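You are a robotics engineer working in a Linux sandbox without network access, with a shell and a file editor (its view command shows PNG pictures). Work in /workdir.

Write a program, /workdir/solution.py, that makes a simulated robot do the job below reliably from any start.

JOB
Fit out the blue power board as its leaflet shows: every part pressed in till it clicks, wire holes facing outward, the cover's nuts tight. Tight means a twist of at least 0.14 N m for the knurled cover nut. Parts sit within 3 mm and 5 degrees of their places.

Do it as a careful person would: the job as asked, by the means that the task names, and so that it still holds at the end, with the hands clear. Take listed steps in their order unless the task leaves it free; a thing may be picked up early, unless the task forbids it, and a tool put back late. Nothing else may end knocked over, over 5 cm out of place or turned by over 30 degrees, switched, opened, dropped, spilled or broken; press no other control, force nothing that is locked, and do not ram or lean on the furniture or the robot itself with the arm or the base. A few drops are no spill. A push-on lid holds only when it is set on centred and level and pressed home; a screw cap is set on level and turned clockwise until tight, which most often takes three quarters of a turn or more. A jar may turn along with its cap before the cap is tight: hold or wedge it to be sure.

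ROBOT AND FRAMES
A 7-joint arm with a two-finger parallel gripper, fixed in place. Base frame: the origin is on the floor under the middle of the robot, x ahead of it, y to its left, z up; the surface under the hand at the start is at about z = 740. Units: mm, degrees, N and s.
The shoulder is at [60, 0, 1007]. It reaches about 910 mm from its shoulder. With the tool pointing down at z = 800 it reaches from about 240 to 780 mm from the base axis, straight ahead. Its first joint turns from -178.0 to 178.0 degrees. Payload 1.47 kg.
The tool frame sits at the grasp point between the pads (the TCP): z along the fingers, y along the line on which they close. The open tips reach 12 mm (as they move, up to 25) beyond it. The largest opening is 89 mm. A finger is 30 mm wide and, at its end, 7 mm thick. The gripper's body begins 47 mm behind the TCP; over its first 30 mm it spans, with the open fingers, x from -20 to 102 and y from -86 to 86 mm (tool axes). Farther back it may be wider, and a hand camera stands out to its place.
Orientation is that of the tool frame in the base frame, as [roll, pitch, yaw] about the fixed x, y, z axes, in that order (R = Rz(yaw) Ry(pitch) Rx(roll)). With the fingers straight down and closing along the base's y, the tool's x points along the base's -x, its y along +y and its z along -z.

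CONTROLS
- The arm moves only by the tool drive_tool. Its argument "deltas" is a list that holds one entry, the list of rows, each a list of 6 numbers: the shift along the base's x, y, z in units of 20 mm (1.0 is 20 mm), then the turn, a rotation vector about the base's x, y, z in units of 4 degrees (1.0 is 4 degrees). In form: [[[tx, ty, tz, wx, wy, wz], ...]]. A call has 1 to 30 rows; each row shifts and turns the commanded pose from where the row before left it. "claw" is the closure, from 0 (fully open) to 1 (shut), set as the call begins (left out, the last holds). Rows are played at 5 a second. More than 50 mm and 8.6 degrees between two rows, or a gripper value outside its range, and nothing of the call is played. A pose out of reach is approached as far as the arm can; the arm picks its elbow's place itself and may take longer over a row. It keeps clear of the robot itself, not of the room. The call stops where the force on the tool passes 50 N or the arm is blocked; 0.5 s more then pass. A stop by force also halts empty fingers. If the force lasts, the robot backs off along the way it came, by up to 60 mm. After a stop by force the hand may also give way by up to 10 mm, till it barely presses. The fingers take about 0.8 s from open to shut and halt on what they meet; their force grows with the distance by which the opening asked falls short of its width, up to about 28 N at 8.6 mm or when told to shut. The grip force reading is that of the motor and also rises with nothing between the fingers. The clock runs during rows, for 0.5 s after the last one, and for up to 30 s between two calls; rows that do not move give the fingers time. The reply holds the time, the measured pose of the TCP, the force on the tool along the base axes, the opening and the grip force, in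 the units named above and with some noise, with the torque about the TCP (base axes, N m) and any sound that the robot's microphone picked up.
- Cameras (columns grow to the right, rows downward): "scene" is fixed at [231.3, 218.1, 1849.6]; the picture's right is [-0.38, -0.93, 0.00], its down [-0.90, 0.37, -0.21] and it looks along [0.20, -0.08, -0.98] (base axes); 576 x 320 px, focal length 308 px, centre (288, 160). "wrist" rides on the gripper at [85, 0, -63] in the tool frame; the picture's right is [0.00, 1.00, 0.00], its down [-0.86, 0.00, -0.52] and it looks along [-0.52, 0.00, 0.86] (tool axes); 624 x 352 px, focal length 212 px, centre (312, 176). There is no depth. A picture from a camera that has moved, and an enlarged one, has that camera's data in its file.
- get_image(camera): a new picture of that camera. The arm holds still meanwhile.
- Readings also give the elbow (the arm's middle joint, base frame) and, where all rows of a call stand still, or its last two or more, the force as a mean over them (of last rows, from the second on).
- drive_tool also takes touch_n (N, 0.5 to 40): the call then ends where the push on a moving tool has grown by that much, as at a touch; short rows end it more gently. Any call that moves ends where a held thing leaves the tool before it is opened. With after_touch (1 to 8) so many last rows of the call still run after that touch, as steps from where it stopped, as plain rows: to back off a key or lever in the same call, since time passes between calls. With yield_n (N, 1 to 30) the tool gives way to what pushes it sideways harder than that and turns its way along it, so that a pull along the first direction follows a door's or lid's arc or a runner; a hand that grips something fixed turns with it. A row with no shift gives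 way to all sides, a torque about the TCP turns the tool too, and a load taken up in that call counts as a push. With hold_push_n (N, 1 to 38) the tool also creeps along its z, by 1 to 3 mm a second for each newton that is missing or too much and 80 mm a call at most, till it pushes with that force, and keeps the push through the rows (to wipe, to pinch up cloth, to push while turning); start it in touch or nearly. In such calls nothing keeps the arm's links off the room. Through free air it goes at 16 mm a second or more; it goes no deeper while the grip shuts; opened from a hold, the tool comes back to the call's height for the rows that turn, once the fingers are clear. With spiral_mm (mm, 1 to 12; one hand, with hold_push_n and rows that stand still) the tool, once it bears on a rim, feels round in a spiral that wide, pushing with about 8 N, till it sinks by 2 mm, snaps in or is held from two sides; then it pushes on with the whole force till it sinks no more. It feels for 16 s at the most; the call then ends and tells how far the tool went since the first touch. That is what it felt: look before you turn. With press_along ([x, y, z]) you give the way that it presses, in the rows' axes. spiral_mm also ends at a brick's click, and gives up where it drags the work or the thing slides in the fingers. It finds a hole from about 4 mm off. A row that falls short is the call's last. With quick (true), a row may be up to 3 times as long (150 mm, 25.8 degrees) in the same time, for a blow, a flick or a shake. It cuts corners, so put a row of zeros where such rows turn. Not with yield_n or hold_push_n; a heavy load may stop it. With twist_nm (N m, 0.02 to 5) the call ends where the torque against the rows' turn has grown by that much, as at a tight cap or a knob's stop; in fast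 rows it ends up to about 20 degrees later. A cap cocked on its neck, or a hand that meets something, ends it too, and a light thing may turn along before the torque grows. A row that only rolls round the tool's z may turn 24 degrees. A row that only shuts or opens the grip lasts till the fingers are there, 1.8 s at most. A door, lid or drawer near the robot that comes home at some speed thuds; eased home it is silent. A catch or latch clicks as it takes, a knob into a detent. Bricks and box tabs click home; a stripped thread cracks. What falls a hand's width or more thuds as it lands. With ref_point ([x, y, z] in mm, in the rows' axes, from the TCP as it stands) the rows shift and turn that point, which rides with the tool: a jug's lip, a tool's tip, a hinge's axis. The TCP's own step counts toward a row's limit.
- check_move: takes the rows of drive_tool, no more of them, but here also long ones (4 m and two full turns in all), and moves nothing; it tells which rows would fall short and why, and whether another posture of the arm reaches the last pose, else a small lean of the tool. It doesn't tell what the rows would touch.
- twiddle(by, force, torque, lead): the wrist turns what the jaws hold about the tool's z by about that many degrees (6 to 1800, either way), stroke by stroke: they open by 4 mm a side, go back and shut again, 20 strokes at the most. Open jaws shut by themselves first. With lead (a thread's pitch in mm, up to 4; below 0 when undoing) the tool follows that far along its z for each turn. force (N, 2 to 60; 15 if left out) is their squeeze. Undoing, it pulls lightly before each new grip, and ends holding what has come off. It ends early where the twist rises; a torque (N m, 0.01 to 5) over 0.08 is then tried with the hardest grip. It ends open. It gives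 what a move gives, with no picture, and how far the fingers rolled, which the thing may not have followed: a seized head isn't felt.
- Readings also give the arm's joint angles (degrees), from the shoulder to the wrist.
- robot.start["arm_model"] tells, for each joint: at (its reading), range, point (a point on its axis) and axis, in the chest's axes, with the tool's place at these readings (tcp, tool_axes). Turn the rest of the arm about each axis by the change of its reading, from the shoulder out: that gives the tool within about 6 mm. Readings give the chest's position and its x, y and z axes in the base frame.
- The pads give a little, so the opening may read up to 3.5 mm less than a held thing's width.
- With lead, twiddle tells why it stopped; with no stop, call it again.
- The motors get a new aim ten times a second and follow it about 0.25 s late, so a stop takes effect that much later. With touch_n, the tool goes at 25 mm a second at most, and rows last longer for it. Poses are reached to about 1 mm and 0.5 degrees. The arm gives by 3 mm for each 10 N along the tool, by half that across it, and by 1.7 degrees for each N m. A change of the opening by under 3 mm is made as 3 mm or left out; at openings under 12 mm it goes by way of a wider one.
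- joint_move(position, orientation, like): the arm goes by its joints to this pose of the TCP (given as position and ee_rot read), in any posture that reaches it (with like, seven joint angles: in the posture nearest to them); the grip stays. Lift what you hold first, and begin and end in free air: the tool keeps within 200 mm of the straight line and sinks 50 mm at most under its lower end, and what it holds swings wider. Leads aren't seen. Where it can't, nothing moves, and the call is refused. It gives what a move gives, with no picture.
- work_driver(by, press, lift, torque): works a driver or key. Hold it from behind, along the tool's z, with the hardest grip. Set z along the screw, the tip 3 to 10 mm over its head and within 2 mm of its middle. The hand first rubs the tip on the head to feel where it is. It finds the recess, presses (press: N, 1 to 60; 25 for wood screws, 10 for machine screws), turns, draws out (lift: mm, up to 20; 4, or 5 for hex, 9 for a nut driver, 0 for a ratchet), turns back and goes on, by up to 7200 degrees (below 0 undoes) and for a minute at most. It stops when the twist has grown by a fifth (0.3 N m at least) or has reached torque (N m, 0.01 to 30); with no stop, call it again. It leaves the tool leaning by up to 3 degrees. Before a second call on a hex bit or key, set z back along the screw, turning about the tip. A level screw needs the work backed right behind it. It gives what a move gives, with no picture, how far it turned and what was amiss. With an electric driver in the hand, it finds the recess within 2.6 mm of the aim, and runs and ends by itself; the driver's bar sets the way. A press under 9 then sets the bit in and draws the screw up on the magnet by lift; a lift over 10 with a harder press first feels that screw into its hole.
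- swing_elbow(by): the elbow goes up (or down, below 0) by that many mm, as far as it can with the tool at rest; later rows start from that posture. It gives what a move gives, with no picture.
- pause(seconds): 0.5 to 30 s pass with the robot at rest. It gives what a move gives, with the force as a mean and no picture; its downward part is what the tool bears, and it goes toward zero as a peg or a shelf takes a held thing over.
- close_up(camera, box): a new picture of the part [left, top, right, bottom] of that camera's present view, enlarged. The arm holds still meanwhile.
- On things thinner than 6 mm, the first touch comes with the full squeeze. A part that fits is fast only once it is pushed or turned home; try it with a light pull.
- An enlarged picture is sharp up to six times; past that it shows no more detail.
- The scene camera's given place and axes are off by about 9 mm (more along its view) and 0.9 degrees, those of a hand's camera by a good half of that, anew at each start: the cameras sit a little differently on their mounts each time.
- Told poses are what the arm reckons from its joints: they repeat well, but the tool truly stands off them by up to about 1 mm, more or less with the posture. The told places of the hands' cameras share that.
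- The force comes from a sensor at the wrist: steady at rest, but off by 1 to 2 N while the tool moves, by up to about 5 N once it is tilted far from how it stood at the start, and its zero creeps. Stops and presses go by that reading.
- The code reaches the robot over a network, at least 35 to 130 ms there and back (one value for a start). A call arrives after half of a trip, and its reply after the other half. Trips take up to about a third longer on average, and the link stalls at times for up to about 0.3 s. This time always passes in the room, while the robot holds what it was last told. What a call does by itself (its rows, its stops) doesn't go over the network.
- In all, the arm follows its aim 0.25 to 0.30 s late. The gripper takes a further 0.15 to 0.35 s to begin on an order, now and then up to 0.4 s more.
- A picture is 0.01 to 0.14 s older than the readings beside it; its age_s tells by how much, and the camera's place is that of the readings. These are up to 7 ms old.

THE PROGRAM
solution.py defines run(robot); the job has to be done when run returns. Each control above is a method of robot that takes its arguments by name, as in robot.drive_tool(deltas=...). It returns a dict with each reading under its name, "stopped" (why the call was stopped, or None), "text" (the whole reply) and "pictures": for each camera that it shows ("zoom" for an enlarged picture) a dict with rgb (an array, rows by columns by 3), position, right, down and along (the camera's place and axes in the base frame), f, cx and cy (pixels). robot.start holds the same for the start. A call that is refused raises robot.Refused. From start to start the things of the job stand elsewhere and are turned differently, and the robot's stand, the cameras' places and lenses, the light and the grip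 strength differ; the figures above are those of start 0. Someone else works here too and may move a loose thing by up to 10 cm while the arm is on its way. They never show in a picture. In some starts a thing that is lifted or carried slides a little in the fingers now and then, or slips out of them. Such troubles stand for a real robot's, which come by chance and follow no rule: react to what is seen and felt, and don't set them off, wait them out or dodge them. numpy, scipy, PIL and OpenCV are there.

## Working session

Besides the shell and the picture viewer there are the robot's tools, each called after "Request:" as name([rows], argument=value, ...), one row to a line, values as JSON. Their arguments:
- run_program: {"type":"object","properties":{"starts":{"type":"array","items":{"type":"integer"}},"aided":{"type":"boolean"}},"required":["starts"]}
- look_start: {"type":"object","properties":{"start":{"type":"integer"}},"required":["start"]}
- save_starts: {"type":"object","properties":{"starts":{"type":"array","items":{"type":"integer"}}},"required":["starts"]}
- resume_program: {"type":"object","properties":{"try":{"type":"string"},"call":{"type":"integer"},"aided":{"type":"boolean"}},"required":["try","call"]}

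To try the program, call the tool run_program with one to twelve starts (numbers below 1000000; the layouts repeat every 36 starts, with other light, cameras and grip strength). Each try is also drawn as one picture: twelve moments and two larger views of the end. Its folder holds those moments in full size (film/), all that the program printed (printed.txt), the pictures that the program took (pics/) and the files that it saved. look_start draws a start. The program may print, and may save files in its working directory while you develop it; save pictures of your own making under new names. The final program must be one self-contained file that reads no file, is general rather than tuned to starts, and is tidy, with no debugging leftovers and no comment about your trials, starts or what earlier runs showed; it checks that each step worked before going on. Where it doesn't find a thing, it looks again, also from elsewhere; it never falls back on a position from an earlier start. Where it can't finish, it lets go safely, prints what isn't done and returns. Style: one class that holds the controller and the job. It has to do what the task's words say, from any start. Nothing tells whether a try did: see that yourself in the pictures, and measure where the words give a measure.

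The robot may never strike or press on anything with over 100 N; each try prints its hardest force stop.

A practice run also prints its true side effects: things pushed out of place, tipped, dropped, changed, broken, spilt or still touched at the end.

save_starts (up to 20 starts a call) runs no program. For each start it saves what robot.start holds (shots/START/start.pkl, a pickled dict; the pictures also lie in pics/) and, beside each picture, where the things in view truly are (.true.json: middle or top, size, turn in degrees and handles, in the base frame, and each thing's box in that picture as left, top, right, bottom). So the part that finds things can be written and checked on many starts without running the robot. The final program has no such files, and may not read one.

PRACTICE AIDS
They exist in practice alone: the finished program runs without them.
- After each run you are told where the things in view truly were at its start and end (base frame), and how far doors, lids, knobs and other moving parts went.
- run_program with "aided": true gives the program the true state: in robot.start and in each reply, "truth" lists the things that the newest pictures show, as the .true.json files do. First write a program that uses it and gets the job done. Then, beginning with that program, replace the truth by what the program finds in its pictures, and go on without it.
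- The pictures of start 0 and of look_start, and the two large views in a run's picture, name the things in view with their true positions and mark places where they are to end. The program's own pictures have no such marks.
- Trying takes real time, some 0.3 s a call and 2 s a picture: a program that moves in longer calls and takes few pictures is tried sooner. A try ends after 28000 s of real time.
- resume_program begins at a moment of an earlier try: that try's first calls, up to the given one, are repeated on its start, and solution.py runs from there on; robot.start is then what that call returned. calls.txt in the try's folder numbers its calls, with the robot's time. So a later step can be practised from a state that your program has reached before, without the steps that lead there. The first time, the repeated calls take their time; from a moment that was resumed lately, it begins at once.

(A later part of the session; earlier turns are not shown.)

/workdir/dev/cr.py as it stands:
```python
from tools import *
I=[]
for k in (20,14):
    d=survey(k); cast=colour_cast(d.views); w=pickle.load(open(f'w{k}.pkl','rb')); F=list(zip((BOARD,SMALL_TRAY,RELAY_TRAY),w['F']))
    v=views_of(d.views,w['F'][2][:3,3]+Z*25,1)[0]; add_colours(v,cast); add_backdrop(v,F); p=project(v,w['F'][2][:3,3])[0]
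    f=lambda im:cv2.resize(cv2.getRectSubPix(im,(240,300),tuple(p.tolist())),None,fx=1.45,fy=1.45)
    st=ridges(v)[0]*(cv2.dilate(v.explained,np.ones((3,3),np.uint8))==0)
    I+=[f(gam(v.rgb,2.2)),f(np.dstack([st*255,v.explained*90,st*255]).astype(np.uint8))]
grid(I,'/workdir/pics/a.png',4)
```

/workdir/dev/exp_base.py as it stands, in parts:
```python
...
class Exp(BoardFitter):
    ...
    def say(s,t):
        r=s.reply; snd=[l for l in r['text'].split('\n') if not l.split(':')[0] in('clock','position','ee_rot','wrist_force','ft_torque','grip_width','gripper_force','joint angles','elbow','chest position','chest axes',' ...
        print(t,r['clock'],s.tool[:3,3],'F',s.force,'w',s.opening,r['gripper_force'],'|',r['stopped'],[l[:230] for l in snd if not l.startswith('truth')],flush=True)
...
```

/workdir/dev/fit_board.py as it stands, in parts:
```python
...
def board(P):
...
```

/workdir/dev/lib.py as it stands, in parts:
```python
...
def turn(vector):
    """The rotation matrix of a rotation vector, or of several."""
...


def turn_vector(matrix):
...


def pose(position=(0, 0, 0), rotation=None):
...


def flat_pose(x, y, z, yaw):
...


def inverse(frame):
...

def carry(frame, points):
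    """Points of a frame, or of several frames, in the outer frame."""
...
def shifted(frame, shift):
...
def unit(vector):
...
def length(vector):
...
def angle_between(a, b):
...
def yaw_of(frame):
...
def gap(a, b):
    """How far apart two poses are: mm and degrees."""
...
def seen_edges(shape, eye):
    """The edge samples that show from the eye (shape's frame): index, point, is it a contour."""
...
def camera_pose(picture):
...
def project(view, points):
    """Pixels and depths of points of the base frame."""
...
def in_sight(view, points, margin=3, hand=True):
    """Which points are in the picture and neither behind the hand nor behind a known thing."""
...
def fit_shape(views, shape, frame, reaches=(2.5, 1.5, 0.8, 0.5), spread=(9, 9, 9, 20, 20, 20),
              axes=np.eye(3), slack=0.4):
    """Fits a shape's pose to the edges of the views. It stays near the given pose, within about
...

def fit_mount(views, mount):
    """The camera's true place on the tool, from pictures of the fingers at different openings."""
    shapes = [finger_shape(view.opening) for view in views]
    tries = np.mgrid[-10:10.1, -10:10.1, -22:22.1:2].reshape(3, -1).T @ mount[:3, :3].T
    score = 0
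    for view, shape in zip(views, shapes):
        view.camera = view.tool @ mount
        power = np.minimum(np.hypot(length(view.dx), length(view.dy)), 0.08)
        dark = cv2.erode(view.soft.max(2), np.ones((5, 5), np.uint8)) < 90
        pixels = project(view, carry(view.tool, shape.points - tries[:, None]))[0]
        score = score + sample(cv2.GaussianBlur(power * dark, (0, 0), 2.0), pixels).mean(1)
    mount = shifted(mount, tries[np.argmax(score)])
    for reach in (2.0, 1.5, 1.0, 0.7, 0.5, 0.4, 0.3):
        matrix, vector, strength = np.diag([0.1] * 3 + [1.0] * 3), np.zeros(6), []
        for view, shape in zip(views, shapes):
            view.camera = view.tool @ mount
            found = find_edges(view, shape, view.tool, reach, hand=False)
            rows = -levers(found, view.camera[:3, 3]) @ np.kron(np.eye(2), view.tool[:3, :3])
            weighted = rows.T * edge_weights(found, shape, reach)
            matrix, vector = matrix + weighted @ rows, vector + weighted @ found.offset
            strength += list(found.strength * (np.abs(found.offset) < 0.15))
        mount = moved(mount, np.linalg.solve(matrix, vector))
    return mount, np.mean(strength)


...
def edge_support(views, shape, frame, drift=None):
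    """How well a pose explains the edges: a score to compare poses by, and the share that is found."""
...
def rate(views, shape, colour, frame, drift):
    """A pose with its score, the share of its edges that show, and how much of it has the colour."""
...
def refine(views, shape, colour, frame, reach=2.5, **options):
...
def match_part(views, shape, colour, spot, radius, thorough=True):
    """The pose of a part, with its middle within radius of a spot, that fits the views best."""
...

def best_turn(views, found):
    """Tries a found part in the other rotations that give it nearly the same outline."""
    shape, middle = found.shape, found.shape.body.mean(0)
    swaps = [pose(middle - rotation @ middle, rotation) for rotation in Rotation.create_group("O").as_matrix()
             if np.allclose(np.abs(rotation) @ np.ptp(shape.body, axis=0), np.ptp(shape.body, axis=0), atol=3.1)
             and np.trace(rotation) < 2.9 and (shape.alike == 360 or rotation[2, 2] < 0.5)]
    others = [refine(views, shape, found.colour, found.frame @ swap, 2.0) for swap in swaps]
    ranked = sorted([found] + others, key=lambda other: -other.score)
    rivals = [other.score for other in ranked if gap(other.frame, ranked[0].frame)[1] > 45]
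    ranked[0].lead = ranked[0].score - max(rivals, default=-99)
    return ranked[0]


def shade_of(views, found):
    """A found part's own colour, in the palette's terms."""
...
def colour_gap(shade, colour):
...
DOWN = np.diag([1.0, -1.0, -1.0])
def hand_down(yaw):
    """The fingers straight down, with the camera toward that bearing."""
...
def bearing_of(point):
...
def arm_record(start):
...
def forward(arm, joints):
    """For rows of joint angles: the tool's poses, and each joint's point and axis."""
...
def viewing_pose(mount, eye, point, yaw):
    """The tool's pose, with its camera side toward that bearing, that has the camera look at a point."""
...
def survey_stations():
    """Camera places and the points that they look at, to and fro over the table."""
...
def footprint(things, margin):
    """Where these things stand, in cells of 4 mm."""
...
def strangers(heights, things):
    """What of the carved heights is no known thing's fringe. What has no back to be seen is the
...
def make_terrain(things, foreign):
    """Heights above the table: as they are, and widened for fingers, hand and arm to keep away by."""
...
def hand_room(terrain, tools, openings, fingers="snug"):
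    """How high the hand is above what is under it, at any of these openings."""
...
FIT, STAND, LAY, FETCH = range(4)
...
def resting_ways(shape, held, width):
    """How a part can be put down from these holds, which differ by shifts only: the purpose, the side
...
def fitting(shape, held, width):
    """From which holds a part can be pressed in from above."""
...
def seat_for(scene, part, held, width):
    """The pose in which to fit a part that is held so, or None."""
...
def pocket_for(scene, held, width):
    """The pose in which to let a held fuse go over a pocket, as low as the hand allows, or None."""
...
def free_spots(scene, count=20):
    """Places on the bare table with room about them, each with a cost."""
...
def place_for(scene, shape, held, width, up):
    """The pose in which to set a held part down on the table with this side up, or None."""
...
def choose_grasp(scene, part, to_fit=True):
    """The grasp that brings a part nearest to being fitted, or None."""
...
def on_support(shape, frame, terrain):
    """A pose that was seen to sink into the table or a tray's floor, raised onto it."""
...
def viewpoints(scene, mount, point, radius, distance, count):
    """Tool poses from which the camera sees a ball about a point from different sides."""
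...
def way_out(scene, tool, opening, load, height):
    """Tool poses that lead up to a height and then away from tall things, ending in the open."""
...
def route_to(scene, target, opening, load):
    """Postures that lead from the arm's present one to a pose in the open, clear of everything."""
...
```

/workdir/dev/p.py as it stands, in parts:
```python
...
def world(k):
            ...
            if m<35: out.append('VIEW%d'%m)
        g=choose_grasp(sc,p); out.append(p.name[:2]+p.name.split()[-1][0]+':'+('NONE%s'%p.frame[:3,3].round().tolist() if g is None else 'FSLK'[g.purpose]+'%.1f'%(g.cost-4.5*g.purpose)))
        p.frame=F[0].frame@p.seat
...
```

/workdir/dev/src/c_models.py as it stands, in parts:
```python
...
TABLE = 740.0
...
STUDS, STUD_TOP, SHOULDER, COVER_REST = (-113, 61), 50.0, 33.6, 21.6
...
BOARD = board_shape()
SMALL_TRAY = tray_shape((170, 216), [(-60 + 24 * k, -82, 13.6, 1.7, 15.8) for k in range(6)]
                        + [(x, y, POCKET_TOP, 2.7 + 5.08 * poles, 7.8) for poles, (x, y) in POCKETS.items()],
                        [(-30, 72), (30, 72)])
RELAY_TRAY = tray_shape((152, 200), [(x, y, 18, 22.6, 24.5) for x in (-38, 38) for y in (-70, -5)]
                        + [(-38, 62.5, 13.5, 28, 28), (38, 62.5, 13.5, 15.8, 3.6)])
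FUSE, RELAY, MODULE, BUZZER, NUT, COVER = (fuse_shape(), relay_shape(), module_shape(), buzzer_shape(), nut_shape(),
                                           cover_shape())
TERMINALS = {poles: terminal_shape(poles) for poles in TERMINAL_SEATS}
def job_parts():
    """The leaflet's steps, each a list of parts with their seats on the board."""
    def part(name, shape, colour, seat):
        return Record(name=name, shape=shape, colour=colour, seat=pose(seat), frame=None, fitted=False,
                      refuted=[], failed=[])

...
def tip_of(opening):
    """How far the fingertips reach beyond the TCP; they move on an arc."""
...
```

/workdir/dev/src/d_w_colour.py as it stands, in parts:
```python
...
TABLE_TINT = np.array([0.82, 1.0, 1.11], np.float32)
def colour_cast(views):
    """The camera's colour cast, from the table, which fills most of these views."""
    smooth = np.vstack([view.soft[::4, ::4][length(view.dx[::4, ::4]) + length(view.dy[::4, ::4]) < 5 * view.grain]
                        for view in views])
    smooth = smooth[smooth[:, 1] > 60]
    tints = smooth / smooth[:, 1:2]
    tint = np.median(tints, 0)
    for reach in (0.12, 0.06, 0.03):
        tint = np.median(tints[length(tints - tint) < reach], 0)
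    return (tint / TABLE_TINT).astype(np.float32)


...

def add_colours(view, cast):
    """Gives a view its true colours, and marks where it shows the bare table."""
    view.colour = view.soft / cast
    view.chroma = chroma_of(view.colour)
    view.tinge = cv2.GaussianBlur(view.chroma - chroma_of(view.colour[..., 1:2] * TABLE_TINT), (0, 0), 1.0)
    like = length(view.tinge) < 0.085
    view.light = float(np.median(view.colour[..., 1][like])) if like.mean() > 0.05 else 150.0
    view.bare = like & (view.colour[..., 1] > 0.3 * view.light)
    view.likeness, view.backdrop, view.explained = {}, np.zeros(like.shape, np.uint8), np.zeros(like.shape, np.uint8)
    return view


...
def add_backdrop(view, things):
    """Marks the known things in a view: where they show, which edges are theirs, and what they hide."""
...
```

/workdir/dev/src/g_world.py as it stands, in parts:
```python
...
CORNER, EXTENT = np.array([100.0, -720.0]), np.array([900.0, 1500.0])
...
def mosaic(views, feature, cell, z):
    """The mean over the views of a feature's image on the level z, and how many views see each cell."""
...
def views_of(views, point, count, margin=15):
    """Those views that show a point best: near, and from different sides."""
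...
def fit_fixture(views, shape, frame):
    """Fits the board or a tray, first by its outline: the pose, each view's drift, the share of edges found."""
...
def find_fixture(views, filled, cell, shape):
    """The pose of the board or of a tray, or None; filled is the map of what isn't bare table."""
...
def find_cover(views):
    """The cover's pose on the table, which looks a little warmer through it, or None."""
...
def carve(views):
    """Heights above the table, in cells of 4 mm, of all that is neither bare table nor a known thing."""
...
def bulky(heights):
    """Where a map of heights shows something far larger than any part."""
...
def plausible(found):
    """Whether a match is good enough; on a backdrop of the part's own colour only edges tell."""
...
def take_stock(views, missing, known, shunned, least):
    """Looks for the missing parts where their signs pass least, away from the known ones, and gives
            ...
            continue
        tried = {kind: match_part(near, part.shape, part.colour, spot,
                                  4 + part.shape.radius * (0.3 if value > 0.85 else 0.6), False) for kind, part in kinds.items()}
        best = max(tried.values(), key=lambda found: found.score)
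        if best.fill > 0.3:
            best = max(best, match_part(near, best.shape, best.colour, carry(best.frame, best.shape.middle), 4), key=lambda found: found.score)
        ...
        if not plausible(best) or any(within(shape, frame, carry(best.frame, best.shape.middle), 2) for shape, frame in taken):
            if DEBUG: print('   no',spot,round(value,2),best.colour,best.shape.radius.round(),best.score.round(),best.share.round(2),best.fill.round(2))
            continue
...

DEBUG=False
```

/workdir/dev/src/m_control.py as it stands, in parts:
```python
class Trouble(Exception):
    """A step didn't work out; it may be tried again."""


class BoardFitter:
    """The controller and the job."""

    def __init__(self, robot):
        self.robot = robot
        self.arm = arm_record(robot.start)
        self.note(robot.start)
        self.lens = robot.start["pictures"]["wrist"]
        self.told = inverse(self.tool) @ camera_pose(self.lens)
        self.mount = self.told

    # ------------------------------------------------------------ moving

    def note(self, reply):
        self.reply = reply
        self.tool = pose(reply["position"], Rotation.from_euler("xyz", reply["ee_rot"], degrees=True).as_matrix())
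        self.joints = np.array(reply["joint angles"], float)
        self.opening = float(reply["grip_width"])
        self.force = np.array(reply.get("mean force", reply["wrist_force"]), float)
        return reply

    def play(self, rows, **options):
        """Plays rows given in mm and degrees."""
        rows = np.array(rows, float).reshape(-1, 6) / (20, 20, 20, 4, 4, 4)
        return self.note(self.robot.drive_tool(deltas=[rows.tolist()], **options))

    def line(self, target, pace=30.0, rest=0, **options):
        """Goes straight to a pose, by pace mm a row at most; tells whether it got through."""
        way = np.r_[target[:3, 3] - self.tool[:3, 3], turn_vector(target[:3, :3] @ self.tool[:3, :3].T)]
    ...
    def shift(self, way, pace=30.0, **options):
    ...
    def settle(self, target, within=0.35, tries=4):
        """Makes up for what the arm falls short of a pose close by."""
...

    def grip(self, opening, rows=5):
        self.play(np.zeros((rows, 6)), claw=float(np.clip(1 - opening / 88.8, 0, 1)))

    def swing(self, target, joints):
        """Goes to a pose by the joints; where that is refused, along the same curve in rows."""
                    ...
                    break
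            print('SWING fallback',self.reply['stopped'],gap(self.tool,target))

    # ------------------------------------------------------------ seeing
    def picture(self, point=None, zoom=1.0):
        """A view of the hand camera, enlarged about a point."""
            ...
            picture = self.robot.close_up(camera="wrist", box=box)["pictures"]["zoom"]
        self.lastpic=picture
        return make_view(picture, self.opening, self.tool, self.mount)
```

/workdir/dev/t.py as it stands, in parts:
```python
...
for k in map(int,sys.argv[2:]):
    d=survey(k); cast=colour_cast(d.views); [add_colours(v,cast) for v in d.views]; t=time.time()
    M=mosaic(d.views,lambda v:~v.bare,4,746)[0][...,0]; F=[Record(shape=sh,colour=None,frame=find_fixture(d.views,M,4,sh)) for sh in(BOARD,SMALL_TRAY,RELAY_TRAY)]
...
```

```bash
cd /workdir/dev; python3 - <<'E'
s=open('src/g_world.py').read()
s=s.replace("\n\nDEBUG=False\n","\n\n")
s='\n'.join(l for l in s.split('\n') if 'if DEBUG' not in l)
open('src/g_world.py','w').write(s)
s=open('src/d_w_colour.py').read()
s=s.replace('''    """The camera's colour cast, from the table, which fills most of these views."""''','''    """The camera's colour cast and the table's brightness; the table fills most of these views."""''')
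s=s.replace("    return (tint / TABLE_TINT).astype(np.float32)\n","    return (tint / TABLE_TINT).astype(np.float32), float(np.median(smooth[length(tints - tint) < 0.06, 1]))\n")
s=s.replace("def add_colours(view, cast):","def add_colours(view, cast, light):").replace("if like.mean() > 0.05 else 150.0","if like.mean() > 0.15 else light")
open('src/d_w_colour.py','w').write(s)
s=open('src/c_models.py').read()
s=s.replace("refuted=[], failed=[])","refuted=[], failed=[], rounds=0)")
open('src/c_models.py','w').write(s)
s=open('src/m_control.py').read()
a=s.index('    def __init__'); b=s.index('    # ------------------------------------------------------------ moving')
s=s[:a]+'''    def __init__(self, robot):
        self.robot = robot
        self.arm = arm_record(robot.start)
        self.hold = None
        self.note(robot.start)
        self.lens = robot.start["pictures"]["wrist"]
        self.mount = self.told = inverse(self.tool) @ camera_pose(self.lens)
        self.mount_quality, self.cast = 0.0, None
        self.fixtures = [Record(name=name, shape=shape, colour=None, frame=None) for name, shape in
                         (("board", BOARD), ("small tray", SMALL_TRAY), ("relay tray", RELAY_TRAY))]
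        self.board, self.steps = self.fixtures[0], job_parts()
        self.parts = [part for step in self.steps for part in step]
        self.foreign, self.stale = np.zeros((EXTENT / 4).astype(int), np.float32), True

    def things(self, *absent):
        """The known things on the table."""
        return [thing for thing in self.fixtures + self.parts
                if thing.frame is not None and not any(thing is other for other in absent)]

    def scene(self, *absent):
        """What the planners need to know."""
        return Record(arm=self.arm, joints=self.joints, fixtures=self.fixtures,
                      terrain=make_terrain(self.things(*absent), self.foreign))

'''+s[b:]
s=s.replace('''        self.force = np.array(reply.get("mean force", reply["wrist_force"]), float)
        return reply
''','''        self.force = np.array(reply.get("mean force", reply["wrist_force"]), float)
        if self.hold and self.opening < max(1.5, self.hold.width - 8):
            self.hold, self.stale = None, True
            raise Trouble("it slipped out of the fingers")
        return reply
''')
a=s.index('    def grip'); b=s.index('    def swing')
s=s[:a]+'''    def grip(self, opening):
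        if abs(opening - self.opening) > 1.5:
            self.play(np.zeros((4, 6)), claw=float(np.clip(1 - opening / WIDEST, 0, 1)))

    def let_go(self, play):
        """Opens the jaws by so much; the part that they held is then where they had it."""
        hold, self.hold = self.hold, None
        hold.part.frame = self.tool @ hold.frame
        self.grip(max(hold.width + play, 13))

    def touch(self, target, force, pace=2.0):
        """Goes toward a pose; if it meets something, it eases off till it hardly presses and says so."""
        if self.line(target, pace, touch_n=force):
            return False
        self.play(np.zeros((3, 6)))
        self.play([np.r_[0, 0, 0.3 * max(0, self.force[2]) + 0.4, 0, 0, 0], np.zeros(6), np.zeros(6)])
        return True

    def push(self, height, limit):
        """Presses down in steps, giving way to the sides, till a click, the limit of force, or until
        height() says that it is down. While it is far up it presses gently. Tells whether it clicked."""
        first, sent, clicked = self.tool[:3, 3], np.zeros(3), False
        for _ in range(22):
            step = np.r_[0.2 * self.force[:2] * (self.force[2] > 2), -1.6]
            clicked = "heard: snap" in self.play([np.r_[step, 0, 0, 0], np.zeros(6), np.zeros(6)])["text"]
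            sent += step
            if clicked or height() < -2.5 or self.force[2] > (limit if height() < 4 else min(limit, 14)):
                break
        unwound = 0.9 * (self.tool[:3, 3] - first - sent)
        return "heard: snap" in self.play([np.r_[unwound, 0, 0, 0], np.zeros(6), np.zeros(6)])["text"] or clicked

'''+s[b:]
s=s.replace('''            print('SWING fallback',self.reply['stopped'],gap(self.tool,target))
''','''        if self.reply["stopped"] or gap(self.tool, target)[0] > 25:
            self.stale = True
            raise Trouble("the arm was stopped on its way")

    def load(self):
        """The corners of what the hand holds, in the tool's frame."""
        return carry(self.hold.frame, self.hold.part.shape.corners) if self.hold else np.zeros((0, 3))

    def rise(self, scene):
        """Takes the hand up and out into the open."""
        for stop in way_out(scene, self.tool, self.opening, self.load(), CRUISE):
            if gap(self.tool, stop)[0] > 4:
                self.line(stop)

    def travel(self, target):
        """Goes to a pose over everything that is in the way, and comes down to it with care."""
        scene = self.scene()
        self.rise(scene)
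        scene.joints = self.joints
        above, outside = way_out(scene, target, self.opening, self.load(), CRUISE)
        route = route_to(scene, outside, self.opening, self.load())
        for joints in route:
            self.swing(outside if joints is route[-1] else forward(self.arm, joints[None])[0][0], joints)
        if gap(outside, above)[0] > 1:
            self.line(above)
        if gap(above, target)[0] > 1 and not self.line(target, 5, touch_n=7):
            self.stale = True
            raise Trouble("the hand met something on its way down")
''')
s=s.replace("        self.lastpic=picture\n","")
s+='''
    def look(self, point, radius, *absent):
        """A view of what lies within radius of a point, with the known things marked in it."""
        depth = carry(inverse(self.tool @ self.mount), point)[2]
        view = self.picture(point, min(6, self.lens["cy"] * depth / self.lens["f"] / radius))
        return add_backdrop(add_colours(view, *self.cast), self.things(*absent))

    def look_around(self, point, size, radius, distance, *absent):
        """Views of a thing of about this size from three sides."""
        self.rise(self.scene())
        self.grip(WIDEST)
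        views = []
        for tool in viewpoints(self.scene(*absent), self.mount, point, size, distance, 3):
            self.travel(tool)
            views.append(self.look(point, radius, *absent))
        if not views:
            raise Trouble("there is no place to look from")
        return views

    def calibrate(self, tool):
        """Finds the camera's true place on the hand, from how it sees the fingers."""
        self.travel(tool)
        views = []
        for opening in (16, 50, WIDEST):
            self.grip(opening)
            views.append(self.picture(carry(self.tool, Z * 10), 2.2 if opening > 60 else 3.5))
        mount, quality = fit_mount(views, self.told)
        if quality > self.mount_quality:
            self.mount, self.mount_quality = mount, quality

    def survey(self):
        """Looks over the whole table, and finds the board, the trays, the parts and what else is there."""
        if self.cast is None:
            self.calibrate(pose((520, 0, TABLE + 160), DOWN))
        self.rise(self.scene())
        self.grip(WIDEST)
        views = []
        for eye, point, yaw in survey_stations():
            self.travel(viewing_pose(self.mount, eye, point, yaw))
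            views.append(self.picture(point, 2))
        self.cast = self.cast or colour_cast(views)
        shifted_fixtures = self.find_fixtures([add_colours(view, *self.cast) for view in views])
        self.find_parts(views)
        if self.mount_quality < 0.92:
            spot = max(free_spots(self.scene()), key=lambda spot: -spot[1])[0]
            self.calibrate(pose(spot + turn(Z * bearing_of(spot)) @ (85, 0, 105), hand_down(bearing_of(spot))))
        for fixture in shifted_fixtures:
            self.measure_fixture(fixture)
        self.stale = False

    def find_fixtures(self, views):
        """Finds the board and the trays; returns those that aren't where they were."""
        filled, news = mosaic(views, lambda view: ~view.bare, 4, TABLE + 6)[0][..., 0], []
        for fixture in self.fixtures:
            frame = find_fixture(views, filled, 4, fixture.shape)
            if frame is not None and (fixture.frame is None or not same_place(fixture, frame)):
                self.put_fixture(fixture, frame)
                news.append(fixture)
        if self.board.frame is None:
            raise Trouble("the board isn't to be seen")
        return news

    def put_fixture(self, fixture, frame):
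        fixture.frame = frame
        for part in self.parts:
            if part.fitted:
                part.frame = self.board.frame @ part.seat

    def measure_fixture(self, fixture):
        """The exact pose of the board or a tray, and which way round it lies."""
        views = self.look_around(fixture.frame[:3, 3] + Z * 25, 30, 125, 260, fixture)
        fits = [fit_fixture(views, fixture.shape, fixture.frame @ flat_pose(0, 0, 0, yaw)) for yaw in (0, 180)]
        frame, _, share = max(fits, key=lambda fit: fit[2])
        if share < 0.3:
            raise Trouble(f"the {fixture.name} isn't where it was seen")
        self.put_fixture(fixture, flat_pose(*frame[:2, 3], TABLE, yaw_of(frame)))

    def find_parts(self, views):
        """Keeps the loose parts that are where they were, looks for the others, and maps the rest."""
        def mark_known():
            for view in views:
                add_backdrop(view, [thing for thing in self.things() if thing.shape is not COVER or thing.fitted])

        loose = [part for part in self.parts if not part.fitted and part.shape is not COVER]
        last = [part.frame for part in loose]
        for part in loose:
            part.frame = None
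        mark_known()
        for part, frame in zip(loose, last):
            if frame is not None and still_there(views, part, frame):
                part.frame = frame
        mark_known()
        big = bulky(carve(views))
        usual = big | footprint([self.board], 0)
        for least, shunned in ((0.85, usual), (0.33, usual), (0.33, big), (0.3, ndimage.binary_erosion(big, iterations=5))):
            missing = [part for part in loose if part.frame is None]
            if missing:
                take_stock(views, missing, [part for part in self.things() if hasattr(part, "seat")], shunned, least)
                mark_known()
        for part in self.parts:
            if part.shape is COVER and not part.fitted:
                part.frame = find_cover(views)
            if part.frame is None:
                part.refuted = []
        self.foreign = strangers(carve(views), self.things())

    def lose(self, part, why):
        """Gives up what was known of a part's place."""
        part.refuted.append(carry(part.frame, part.shape.middle))
        part.frame, self.stale = None, True
        raise Trouble(why)

    def inspect(self, part):
        """Finds a loose part's exact pose from close by, and makes sure that it is the right one."""
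        shape, middle = part.shape, carry(part.frame, part.shape.middle)
        if shape is COVER:
            found = match_cover(self.look_around(middle, 20, 115, 240, part), part.frame)
        else:
            views = self.look_around(middle, shape.radius, shape.radius + 20, 185, part)
            found = match_closely(views, part, middle)
        if found is None:
            self.lose(part, "it isn't where it was seen")
        if shape is not COVER:
            twin, found = true_identity(views, part, found, [other for other in self.parts if not other.fitted])
            if twin is not part:
                part.frame, twin.frame = twin.frame, found.frame
                raise Trouble(f"that is the {twin.name}")
        part.frame = on_support(shape, found.frame, self.scene(part).terrain)

    def see_hold(self, *views):
        """Finds how the held part sits in the fingers; it may have slid."""
        hold = self.hold
        frame, share = match_held(views, hold.part.shape, hold.frame)
        if share > 0.22:
            hold.frame = frame
        for view in views:
            view.screens.append((view.tool @ hold.frame, hold.part.shape.boxes))
        return share > 0.22

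    def look_at_hold(self):
        shape, frame = self.hold.part.shape, self.tool @ self.hold.frame
        if shape is COVER:
            return self.see_hold(*[self.look(carry(frame, (x, 0, 10)), 22) for x in (-87, 87)])
        return self.see_hold(self.look(carry(frame, shape.middle), shape.radius + 8))

    def see_board(self, view):
        """The board's pose as the arm meets it in this posture."""
        frame, _ = fit_shape([view], BOARD, self.board.frame, (3, 2, 1.5, 1, 0.7, 0.5), (3, 3, 0.3, 0.2, 0.2, 1.5))
        if edge_support([view], BOARD, frame)[1] < 0.27 or gap(frame, self.board.frame)[0] > 6:
            self.stale = True
            raise Trouble("the board isn't where it was")
        frame = flat_pose(*frame[:3, 3], yaw_of(frame))
        if gap(frame, self.board.frame)[0] > 2:
            self.put_fixture(self.board, flat_pose(*frame[:2, 3], TABLE, yaw_of(frame)))
        return frame

    # ------------------------------------------------------------ handling

    def pick(self, part, grasp):
        """Takes a part, after a last look at it, and lifts it."""
        self.grip(grasp.opening)
        self.travel(shifted(grasp.tool, grasp.up * 40))
        middle = carry(part.frame, part.shape.middle)
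        change = last_change(self.look(middle, part.shape.radius + 12, part), part)
        if change is None:
            part.failed.append(grasp.tool)
            raise Trouble("it doesn't look as it did")
        target, part.frame = change @ grasp.tool, change @ part.frame
        self.line(shifted(target, grasp.up * 24), 8, touch_n=6)
        self.settle(shifted(target, grasp.up * 24))
        tight = hand_room(self.scene(part).terrain, grasp.tool, (grasp.width,)) < 1.5
        self.touch(shifted(target, grasp.up * (-0.8 if tight else 0)), 2.5)
        if (self.tool[:3, 3] - target[:3, 3]) @ grasp.up < 2.5:
            self.grip(0)
        if abs(self.opening - grasp.width + 0.5) > (2.6 if grasp.width > 8 else 2.2):
            part.failed.append(grasp.tool)
            self.grip(grasp.opening)
            self.shift(grasp.up * 40)
            raise Trouble("the jaws didn't get it")
        frame = inverse(self.tool) @ target @ grasp.held
        frame[1, 3] = grasp.held[1, 3]
        self.hold, part.frame = Record(part=part, frame=frame, width=self.opening), None
        self.shift(grasp.up * 10, 5)
        self.shift(grasp.up * 35, 18)
        self.look_at_hold()

    def put_down(self):
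        """Sets the held part down, as near to upright as this hold allows."""
        hold, scene = self.hold, self.scene()
        shape = hold.part.shape
        ways = sorted(resting_ways(shape, hold.frame[None], hold.width), key=lambda way: way[2][0] + 20 * ~way[3][0])
        for purpose, up in [way[:2] for way in ways] + [(FETCH, -hold.frame[2, :3])]:
            pocket = purpose == STAND and shape is FUSE
            frame = pocket_for(scene, hold.frame, hold.width) if pocket else place_for(scene, shape, hold.frame, hold.width, up)
            if frame is not None:
                break
        else:
            raise Trouble("there is no room to put it down")
        self.travel(shifted(frame, Z * 22) @ inverse(hold.frame))
        self.look_at_hold()
        target = frame @ inverse(hold.frame)
        self.line(shifted(target, Z * 12), 5)
        self.settle(shifted(target, Z * 12))
        self.touch(shifted(target, Z * -1.5), 1.5, 1.5)
        self.let_go(10)
        self.shift(Z * 35, 12)

    def hover(self, seat, height):
        """Brings the held part over its seat, and returns the seat as the camera sees it from there."""
        hold = self.hold
        seat = inverse(self.board.frame) @ seat
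        self.travel(shifted(self.board.frame @ seat, Z * height) @ inverse(hold.frame))
        if hold.part.shape is COVER:
            self.look_at_hold()
            view = self.look(carry(self.board.frame, seat[:3, 3]), 95, self.board)
            view.screens.append((self.tool @ hold.frame, COVER.boxes))
        else:
            view = self.look(carry(self.board.frame, seat[:3, 3]) + Z * (height - 3), 34, self.board)
            self.see_hold(view)
        seat = self.see_board(view) @ seat
        if not fitting(hold.part.shape, hold.frame, hold.width):
            raise Trouble("it has turned in the fingers")
        return seat

    def lower_onto(self, seat, clear, entered, limit):
        """Lowers the held part from a clear height to its seat, feeling about for the way in if it
        doesn't get below the height entered. Tells whether it clicked."""
        def height():
            return (self.tool @ self.hold.frame)[2, 3] - seat[2, 3]

        for aside, across, yaw in ((0, 0, 0), (1.4, 0, 0), (-1.4, 0, 0), (0, 1.2, 0), (0, -1.2, 0), (0, 0, 9), (0, 0, -9)):
            start = shifted(seat @ flat_pose(0, 0, clear, yaw), self.tool[:3, :2] @ (aside, across)) @ inverse(self.hold.frame)
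            self.line(start, 3)
            self.settle(start, 0.25)
            self.touch(shifted(start, Z * -(clear + 1)), 2.5)
            clicked = self.push(height, limit)
            if clicked or height() < entered:
                return clicked
            self.shift(Z * (clear - height()), 4)
        raise Trouble("it doesn't go in")

    def seated_pose(self, part, seat):
        """A part's pose against its seat, seen from where the hand is, or None if it isn't there."""
        view = self.look(carry(seat, part.shape.body.mean(0)), part.shape.radius + 10, part)
        return match_seated(view, part.shape, seat)

    def press_in(self, part, seat):
        """Presses the held part into its socket till it clicks, with the fingertips if need be."""
        shape = part.shape
        seat = self.hover(seat, shape.pins + 9)
        clicked = self.lower_onto(seat, shape.pins + 3.5, 4, 30)
        self.let_go(6)
        self.shift(Z * (shape.body[1, 2] + 18), 12)
        off = self.seated_pose(part, seat)
        if not clicked and off is not None and off[2, 3] < 5:
            self.grip(0)
            top = pose(carry(seat, Z * (shape.body[1, 2] + tip_of(0))), self.tool[:3, :3])
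            self.line(shifted(top, Z * 8), 8)
            self.settle(shifted(top, Z * 8))
            self.touch(top, 2.5)
            clicked = self.push(lambda: self.tool[2, 3] - top[2, 3], 38)
            self.shift(Z * 25, 12)
            self.grip(45)
            off = self.seated_pose(part, seat)
        if not clicked and (off is None or off[2, 3] > 0.8):
            raise Trouble("it hasn't clicked home")

    def put_on_cover(self, part, seat):
        """Lowers the held cover over the studs."""
        seat = self.hover(seat, STUD_TOP - COVER_REST - 7)
        self.lower_onto(seat, STUD_TOP - COVER_REST - 10, 1.8, 5)
        self.let_go(8)
        self.shift(Z * 35, 12)

    def screw_on(self, part, seat):
        """Slips the held nut onto its stud and turns it till it is tight."""
        seat = self.hover(seat, STUD_TOP - seat[2, 3] + TABLE + 7)
        self.lower_onto(seat, STUD_TOP - COVER_REST - 15 + 2.5, 9, 7)
        self.let_go(9)
        start = pose(seat[:3, 3] + Z * (5 + tip_of(22)), hand_down(yaw_of(self.tool)))
        tight = 0
        for _ in range(9):
            self.line(start, 3)
            self.settle(start, 0.3)
            stopped = self.note(self.robot.twiddle(by=1440, force=15, torque=TIGHT, lead=0.8))["stopped"]
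            tight = tight + 1 if "rose to the torque" in (stopped or "") else 0
            if tight == 2:
                break
        self.shift(Z * 35, 12)
        off = self.seated_pose(part, seat)
        if tight < 2 or off is None or off[2, 3] > 1.8:
            raise Trouble("it isn't tight on the cover")

    # ------------------------------------------------------------ the job

    def make_room(self, part):
        """Moves aside a loose neighbour that keeps the jaws from a part."""
        near = sorted((other for other in self.things(part) if hasattr(other, "seat") and not other.fitted),
                      key=lambda other: gap(other.frame, part.frame)[0])
        for other in near[:3]:
            if gap(other.frame, part.frame)[0] < 130 and choose_grasp(self.scene(part, other), part):
                self.inspect(other)
                grasp = choose_grasp(self.scene(other), other, False)
                if grasp:
                    self.pick(other, grasp)
                    return self.put_down()
        raise Trouble("the jaws can't get at it")

    def advance(self, part):
        """Takes a part and fits it or, if it doesn't lie right for that, sets it down better."""
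        if self.stale or part.frame is None:
            self.survey()
        if part.frame is None:
            raise Trouble("it isn't to be seen")
        self.inspect(part)
        ready = part.shape is not BUZZER or leaning(part.frame) or part.rounds > 5
        grasp = choose_grasp(self.scene(part), part, ready)
        if grasp is None:
            return self.make_room(part)
        self.pick(part, grasp)
        seat = seat_for(self.scene(), part, self.hold.frame, self.hold.width) if ready else None
        if seat is None:
            return self.put_down()
        (self.put_on_cover if part.shape is COVER else self.screw_on if part.shape is NUT else self.press_in)(part, seat)
        part.fitted, part.frame = True, self.board.frame @ part.seat

    def free_hand(self):
        """Puts down whatever the hand holds, and takes the hand up."""
        for _ in range(3):
            try:
                self.rise(self.scene())
                if self.hold:
                    self.put_down()
                    self.rise(self.scene())
                return
            except (Trouble, self.robot.Refused) as trouble:
                print(f"While freeing the hand: {trouble}")

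    def fit_out(self):
        """Works through the leaflet's steps in their order."""
        for step in self.steps:
            while waiting := [part for part in step if not part.fitted and part.rounds < ROUNDS]:
                part = min(waiting, key=lambda part: len(part.failed) // 2)
                part.rounds += 1
                try:
                    self.advance(part)
                except (Trouble, self.robot.Refused) as trouble:
                    print(f"{part.name}: {trouble}")
                    self.free_hand()
            if not all(part.fitted for part in step):
                break
        self.free_hand()
        left = [part.name for part in self.parts if not part.fitted]
        print("Not fitted: " + ", ".join(left) if left else "The board is fitted out.")


def run(robot):
    BoardFitter(robot).fit_out()
'''
s=s.replace('class Trouble','''# ---------------------------------------------------------------- the robot at work

WIDEST = 88.8  # the jaws' largest opening
CRUISE = 75    # how high above the table the hand travels
TIGHT = 0.2    # the twist that the nuts are given, in N m
ROUNDS = 14    # how often a part is gone for


class Trouble''')
open('src/m_control.py','w').write(s)

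open('src/g_x_match.py','w').write('''# ---------------------------------------------------------------- a close look at things

def same_place(fixture, frame):
    """Whether a new pose of the board or a tray is the old one; a tray's is taken either way round."""
    off, turned = gap(fixture.frame, frame)
    return off < 5 and min(turned, 180 - turned) < 3


def still_there(views, part, frame):
    near = views_of(views, carry(frame, part.shape.middle) + Z * 14, 4)
    if not near:
        return False
    found = refine(near, part.shape, part.colour, frame, spread=(3, 3, 1, 3, 3, 3))
    return plausible(found) and gap(found.frame, frame)[0] < 5


def leaning(frame):
    """Whether the buzzer leans on the table, on its rim and both pins."""
    return 20 < angle_between(frame[:3, 2], Z) < 38 and frame[2, 3] < TABLE + 7.5


def match_closely(views, part, spot):
    """A part's pose near a spot, or None."""
    shape = part.shape
    found = max(refine(views, shape, part.colour, part.frame), match_part(views, shape, part.colour, spot, 11),
                key=lambda found: found.score)
    found = best_turn(views, found)
    found = refine(views, shape, part.colour, found.frame, 1.2)
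    if shape is BUZZER and leaning(found.frame):
        axis = found.frame[:3, 2]
        pins = unit(np.cross(axis, Z))
        found.frame = pose(found.frame[:3, 3], np.c_[pins, np.cross(axis, pins), axis])
    return found if found.share > 0.3 and found.fill > 0.4 and found.score > 20 else None


def true_identity(views, part, found, others):
    """Which of the parts that look alike a found one is, and its match as that one."""
    best = part, found
    if part.shape in TERMINALS.values():
        for other in others:
            more = (other.shape.body[1, 0] - part.shape.body[1, 0]) * (other.colour == part.colour)
            for way in (-1, 1) * bool(1 < abs(more) < 6):
                rival = refine(views, other.shape, other.colour, found.frame @ pose(X * way * more))
                if rival.score > best[1].score + 8:
                    best = other, rival
        return best
    shade = shade_of(views, found)
    alike = [other for other in others if other.shape is part.shape]
    return min(alike, key=lambda other: colour_gap(shade, other.colour) - 0.15 * (other is part)), found


def match_cover(views, frame):
    """The cover's pose on the table, or None."""
    fits = [fit_shape(views, COVER, frame @ flat_pose(x, y, 0, yaw), (4, 3, 2, 1.2, 0.8), (5, 5, 0.3, 0.2, 0.2, 5))
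            for x, y, yaw in ((0, 0, 0), (4, 0, 0), (-4, 0, 0), (0, 3, 0), (0, -3, 0), (0, 0, 3), (0, 0, -3))]
    frame, drift = max(fits, key=lambda fit: edge_support(views, COVER, *fit)[0])
    share = edge_support(views, COVER, frame, drift)[1]
    return Record(frame=frame, share=share) if share > 0.15 else None


def last_change(view, part):
    """The level shift and turn of a part that a view from the grasp's posture shows; None if it is gone."""
    shape, middle = part.shape, carry(part.frame, part.shape.middle)
    frame, _ = fit_shape([view], shape, part.frame, (2.5, 1.6, 1, 0.7, 0.5), (1.5, 1.5, 0.3, 0.7, 0.7, 2))
    if shape is COVER:
        return np.eye(4) if edge_support([view], shape, frame)[1] > 0.1 else None
    found = rate([view], shape, part.colour, frame, np.zeros((1, 3)))
    way = (carry(frame, shape.middle) - middle) * (1, 1, 0)
    if found.share < 0.2 or 0 < found.fill < 0.35 or length(way) > 3.5:
        return None
    spin = turn(Z * turn_vector(frame[:3, :3] @ part.frame[:3, :3].T)[2] * (not shape.radial))
    return pose(middle + way - spin @ middle, spin)


def match_held(views, shape, held):
    """A held part's pose in the tool's frame, and the share of its edges that show."""
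    tool, fits = views[0].tool, []
    down = -tool[2, :3] * (1, 0, 1)
    spread = (0.8 + 2 * abs(down[0]) + 2 * (shape is COVER), 0.4, 2.5, 1.5, 6, 1.5)
    pivot = Z * (carry(held, shape.middle)[2])
    for slide in (0, 2.5, 5, 8):
        for tilt in (0, -3, 3) if shape is COVER else (0, -9, 9):
            start = tool @ pose(pivot + down * slide, turn(Y * tilt)) @ pose(-pivot) @ held
            frame, _ = fit_shape(views, shape, start, (2, 1.4, 1, 0.7, 0.5, 0.4), spread, tool[:3, :3], 0.05)
            score, share = edge_support(views, shape, frame)
            off, turned = gap(frame, tool @ held)
            fits.append((score - 0.4 * off - 0.2 * turned, inverse(tool) @ frame, share))
    return max(fits, key=lambda fit: fit[0])[1:]


def match_seated(view, shape, seat):
    """A part's pose against its seat, or None if it isn't in it."""
    fits = [fit_shape([view], shape, shifted(seat, Z * up), (2, 1.5, 1, 0.7, 0.5), (0.3, 0.3, 4, 2, 2, 2))[0] for up in (0, 3, 6)]
    frame = max(fits, key=lambda frame: edge_support([view], shape, frame)[0])
    return inverse(seat) @ frame if edge_support([view], shape, frame)[1] > 0.25 else None


''')
s=open('src/g_x_match.py').read().replace("    if part.shape in TERMINALS.values():","    if any(part.shape is shape for shape in TERMINALS.values()):")
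open('src/g_x_match.py','w').write(s)
for f in ('t.py','cr.py'):
    s=open(f).read().replace('add_colours(v,cast)','add_colours(v,*cast)'); open(f,'w').write(s)
E
cat > debug.py <<'E'


import pickle,time
np.set_printoptions(suppress=True,precision=1,linewidth=200)
def draw(view,shape,frame,img=None,color=(255,0,255)):
    if img is None: img=(255*(view.rgb/255.)**(1/1.4)).astype(np.uint8)
    idx,p,c=seen_edges(shape,carry(inverse(frame),view.camera[:3,3])); P=carry(frame,p); sc=view.screens; view.screens=[]; g=in_sight(view,P); view.screens=sc
    T=shape.tangent[idx]@frame[:3,:3].T*shape.span[idx,None]*.18
    for a,b in zip(project(view,(P-T)[g])[0],project(view,(P+T)[g])[0]):
        cv2.line(img,tuple((a*16).astype(int).tolist()),tuple((b*16).astype(int).tolist()),color,1,cv2.LINE_AA,4)
    return img
D=Record(n=0,s=None,t=time.time(),calls=0)
def pack(v): return dict(png=cv2.imencode('.jpg',v.rgb[...,::-1],[1,96])[1],tool=v.tool,camera=v.camera,f=v.f,centre=v.centre,opening=v.opening)
def keep(tag,views,draws,**more):
    D.n+=1; ims=[]
    for v in views[:3]:
        im=None
        for sh,f in draws:
            if f is not None: im=draw(v,sh,f,im)
        ims.append(v.rgb if im is None else im)
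    cv2.imwrite(f'x{D.n:03d}_{tag}.jpg',np.hstack(ims)[...,::-1])
    pickle.dump(dict(views=[pack(v) for v in views],things={t.name:t.frame for t in D.s.things()},cast=D.s.cast,part=D.part,**more),open(f'x{D.n:03d}_{tag}.pkl','wb')); return f'x{D.n:03d}'
def log(*a): print(f"[{D.calls} {D.s.reply['clock']:.0f}s {time.time()-D.t:.0f}]",*[round(float(x),2) if isinstance(x,(float,np.floating)) else x for x in a],flush=True)
def spy(name):
    def deco(after):
        old=globals()[name]
        def new(*a,**k):
            r=old(*a,**k); after(r,*a,**k); return r
        globals()[name]=new
    return deco
def rel(a,b): return a[:3,3]-b[:3,3],turn_vector(a[:3,:3]@b[:3,:3].T)
@spy('match_closely')
def _(r,views,part,spot):
    n=keep('insp',views,[(part.shape,r and r.frame)],prior=part.frame,name=part.name,got=r and r.frame)
    if r: log(n,'insp',part.name,carry(r.frame,part.shape.middle),'up',r.frame[2,:3].round(2).tolist(),'low',carry(r.frame,part.shape.corners)[:,2].min()-740,'sc',r.score,r.share,r.fill,'lead',D.lead,'shade',shade_of(views,r).round(2).tolist())
    else: log(n,'insp NONE',part.name,spot)
@spy('best_turn')
def _(r,*a): D.lead=r.lead
@spy('match_cover')
def _(r,views,frame): log(keep('cover',views,[(COVER,r and r.frame)],prior=frame),'cover',r and (r.frame[:3,3],yaw_of(r.frame),r.share))
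@spy('last_change')
def _(r,view,part):
    f=part.frame if r is None else r@part.frame; log(keep('last',[view],[(part.shape,f)],prior=part.frame,name=part.name),'last',*(['NONE'] if r is None else rel(f,part.frame)),edge_support([view],part.shape,f)[1])
@spy('match_held')
def _(r,views,shape,held): log(keep('held',views,[(shape,views[0].tool@r[0])],prior=held,got=r[0]),'held',*rel(r[0],held),r[1])
@spy('match_seated')
def _(r,view,shape,seat): log(keep('seated',[view],[(shape,None if r is None else seat@r)],seat=seat),'seated',*(['NONE'] if r is None else rel(r,np.eye(4))))
@spy('choose_grasp')
def _(g,scene,part,*a): log('grasp',part.name,g and ('FSLK'[g.purpose],round(g.cost,1),'tilt',round(angle_between(g.tool[:3,2],-Z)),'w',round(g.width,1),round(g.opening,1),'jaws',(g.held[1,:3]).round(1).tolist()))
@spy('fit_mount')
def _(r,views,told): log('mount',*rel(r[0],told),r[1])
class Counted:
    def __init__(s,r): s.r=r; s.start=r.start; s.Refused=r.Refused
    def __getattr__(s,n):
        def f(**k):
            D.calls+=1
            try: r=getattr(s.r,n)(**k)
            except s.r.Refused as e: log('REFUSED',n,str(e)[:150]); raise
            h=[l for l in r['text'].split('\n') if l.startswith('heard')]; st=r.get('stopped')
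            if (h and 'snap' not in h[0]) or st and 'changed by as much' not in st or n=='twiddle': log('  !',n,h,st and st[:110],r.get('position'),r.get('fingers rolled',''),r.get('ft_torque') if n=='twiddle' else '')
            if 'truth' in r: D.truth=r['truth']
            return r
        return f
class Debug(BoardFitter):
    def __init__(s,r): D.s=s; D.part=None; super().__init__(Counted(r))
    def advance(s,part):
        D.part=part.name; log('==',part.name,part.rounds)
        pickle.dump(dict(calls=D.calls,mount=s.mount,q=s.mount_quality,cast=s.cast,foreign=s.foreign.astype(np.uint16),stale=s.stale,frames={t.name:t.frame for t in s.fixtures+s.parts},fitted=[p.name for p in s.parts if p.fitted]),open(f's{D.calls:04d}.pkl','wb'))
        super().advance(part)
    def find_parts(s,views):
        before={p.name:p.frame for p in s.parts}; super().find_parts(views); D.n+=1
        pickle.dump(dict(views=[pack(v) for v in views],before=before,things={t.name:t.frame for t in s.things()},cast=s.cast,fitted=[p.name for p in s.parts if p.fitted]),open(f'x{D.n:03d}_survey.pkl','wb'))
        log(f'x{D.n:03d} survey missing',[t.name for t in s.fixtures+s.parts if t.frame is None],'new',[(p.name,p.frame[:3,3].round().tolist()) for p in s.parts if p.frame is not None and not p.fitted and p.frame is not before[p.name] and s.mount_quality and D.n>1 and p.colour])
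    def see_board(s,view):
        b=s.board.frame; f=None
        try: f=super().see_board(view); return f
        finally: log(keep('board',[view],[(BOARD,b if f is None else f)],prior=b),'board',*(['NONE'] if f is None else rel(f,b)),edge_support([view],BOARD,b if f is None else f)[1])
    def touch(s,target,*a):
        r=super().touch(target,*a); log('  touch',r,s.tool[:3,3]-target[:3,3],s.force); return r
    def push(s,height,limit):
        L=[]
        def h():
            v=height(); t=f'{v:.1f}:{s.force[2]:.0f}'
            if not L or L[-1]!=t: L.append(t)
            return v
        r=super().push(h,limit); log('  push',' '.join(L),'SNAP' if r else 'no snap',round(height(),1),s.force); return r
    def grip(s,o):
        super().grip(o)
        if o==0: log('  shut',s.opening,s.force)
    def let_go(s,p): log('  let go',(s.tool@s.hold.frame)[:3,3],'tilt',angle_between(s.tool[:3,2],-Z)); super().let_go(p)
def run(robot):
    s=Debug(robot)
    if RESUME:
        d=pickle.load(open(RESUME,'rb')); s.mount,s.mount_quality,s.cast,s.foreign,s.stale=d['mount'],d['q'],d['cast'],d['foreign'].astype(np.float32),d['stale']; D.calls=d['calls']
        s.told=d.get('told',s.told)
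        for t in s.fixtures+s.parts: t.frame=d['frames'][t.name]
        for p in s.parts: p.fitted=p.name in d['fitted']
    s.fit_out()
RESUME=None
E
cat > sim.py <<'E'
from p import *
for k in map(int,sys.argv[1:]):
    F,parts,fo=world(k); out=[]; t=time.time(); J=np.array([0,0,0,120,0,60,0.])
    for p in parts:
        seq=''
        for r in range(6):
            T=make_terrain(F+[q for q in parts if q is not p],fo); sc=Record(arm=arm,terrain=T,fixtures=F,joints=J); p.frame=on_support(p.shape,p.frame,T)
            g=choose_grasp(sc,p,p.shape is not BUZZER or leaning(p.frame))
            if g is None: seq+='!'; break
            seq+='FSLK'[g.purpose]
            if g.purpose==FIT: break
            ways=sorted(resting_ways(p.shape,g.held[None],g.width),key=lambda w:w[2][0]+20*~w[3][0]); purpose,up=ways[0][:2]
            if purpose==STAND and p.shape is FUSE:
                f=pocket_for(sc,g.held,g.width); f=f@pose((0,0,0),turn(Y*33)); f[2,3]=740+11.5+(1.2 if abs(f[2,3]-757)>99 else 0)
            else:
                f=place_for(sc,p.shape,g.held,g.width,up)
                if f is None: seq+='?'; break
                if p.shape is BUZZER and purpose==STAND: f=f@pose((0,0,0),turn(X*29))
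                f=shifted(f,Z*(740-carry(f,np.vstack(p.shape.hulls+[p.shape.corners[p.shape.corners[:,2]<0]]))[:,2].min()))
            p.frame=f
        out.append(p.name[:2]+p.name.split()[-1][0]+':'+seq); p.frame=F[0].frame@p.seat
    print(k,round(time.time()-t),' '.join(out),flush=True)
E
python3 build.py; export OMP_NUM_THREADS=1 OPENBLAS_NUM_THREADS=1; (timeout 550 python3 sim.py 0 28 27 > o1.txt 2>&1 & timeout 550 python3 sim.py 3 14 24 > o2.txt 2>&1; wait); cat o1.txt o2.txt
```

```text
0 115 puf:SF orf:SF brf:SF ref:F blf:LSF yef:KKKKKK coc:F len:F rin:F blr:LSF grr:SF yer:SF ter:SF bub:SF mom:F 6 t:SF 2 t:SF 4 t:LSF 3 t:SF 5 t:SF
28 124 puf:LSF orf:LSF brf:LLSF ref:SF blf:SF yef:SF coc:F len:F rin:F blr:SF grr:F yer:SF ter:SF bub:SF mom:F 6 t:LSF 2 t:KLSF 4 t:LSF 3 t:SF 5 t:LSF
27 142 puf:LSF orf:LSF brf:SF ref:LSF blf:SF yef:SF coc:F len:KKKKKK rin:F blr:SF grr:SF yer:LSF ter:SF bub:SF mom:F 6 t:LSF 2 t:LSF 4 t:SF 3 t:SF 5 t:LSF
3 116 puf:F orf:LSF brf:LLSF ref:LLSF blf:SF yef:SF coc:F len:F rin:F blr:SF grr:LSF yer:LSF ter:SF bub:LSF mom:F 6 t:SF 2 t:SF 4 t:LSF 3 t:SF 5 t:SF
14 106 puf:SF orf:SF brf:SF ref:SF blf:SF yef:SF coc:F len:F rin:F blr:SF grr:SF yer:SF ter:LSF bub:SF mom:SF 6 t:SF 2 t:LSF 4 t:SF 3 t:LSF 5 t:SF
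24 111 puf:SF orf:LSF brf:LSF ref:SF blf:SF yef:SF coc:F len:! rin:F blr:LSF grr:SF yer:LSF ter:SF bub:SF mom:F 6 t:SF 2 t:SF 4 t:SF 3 t:SF 5 t:LSF
```

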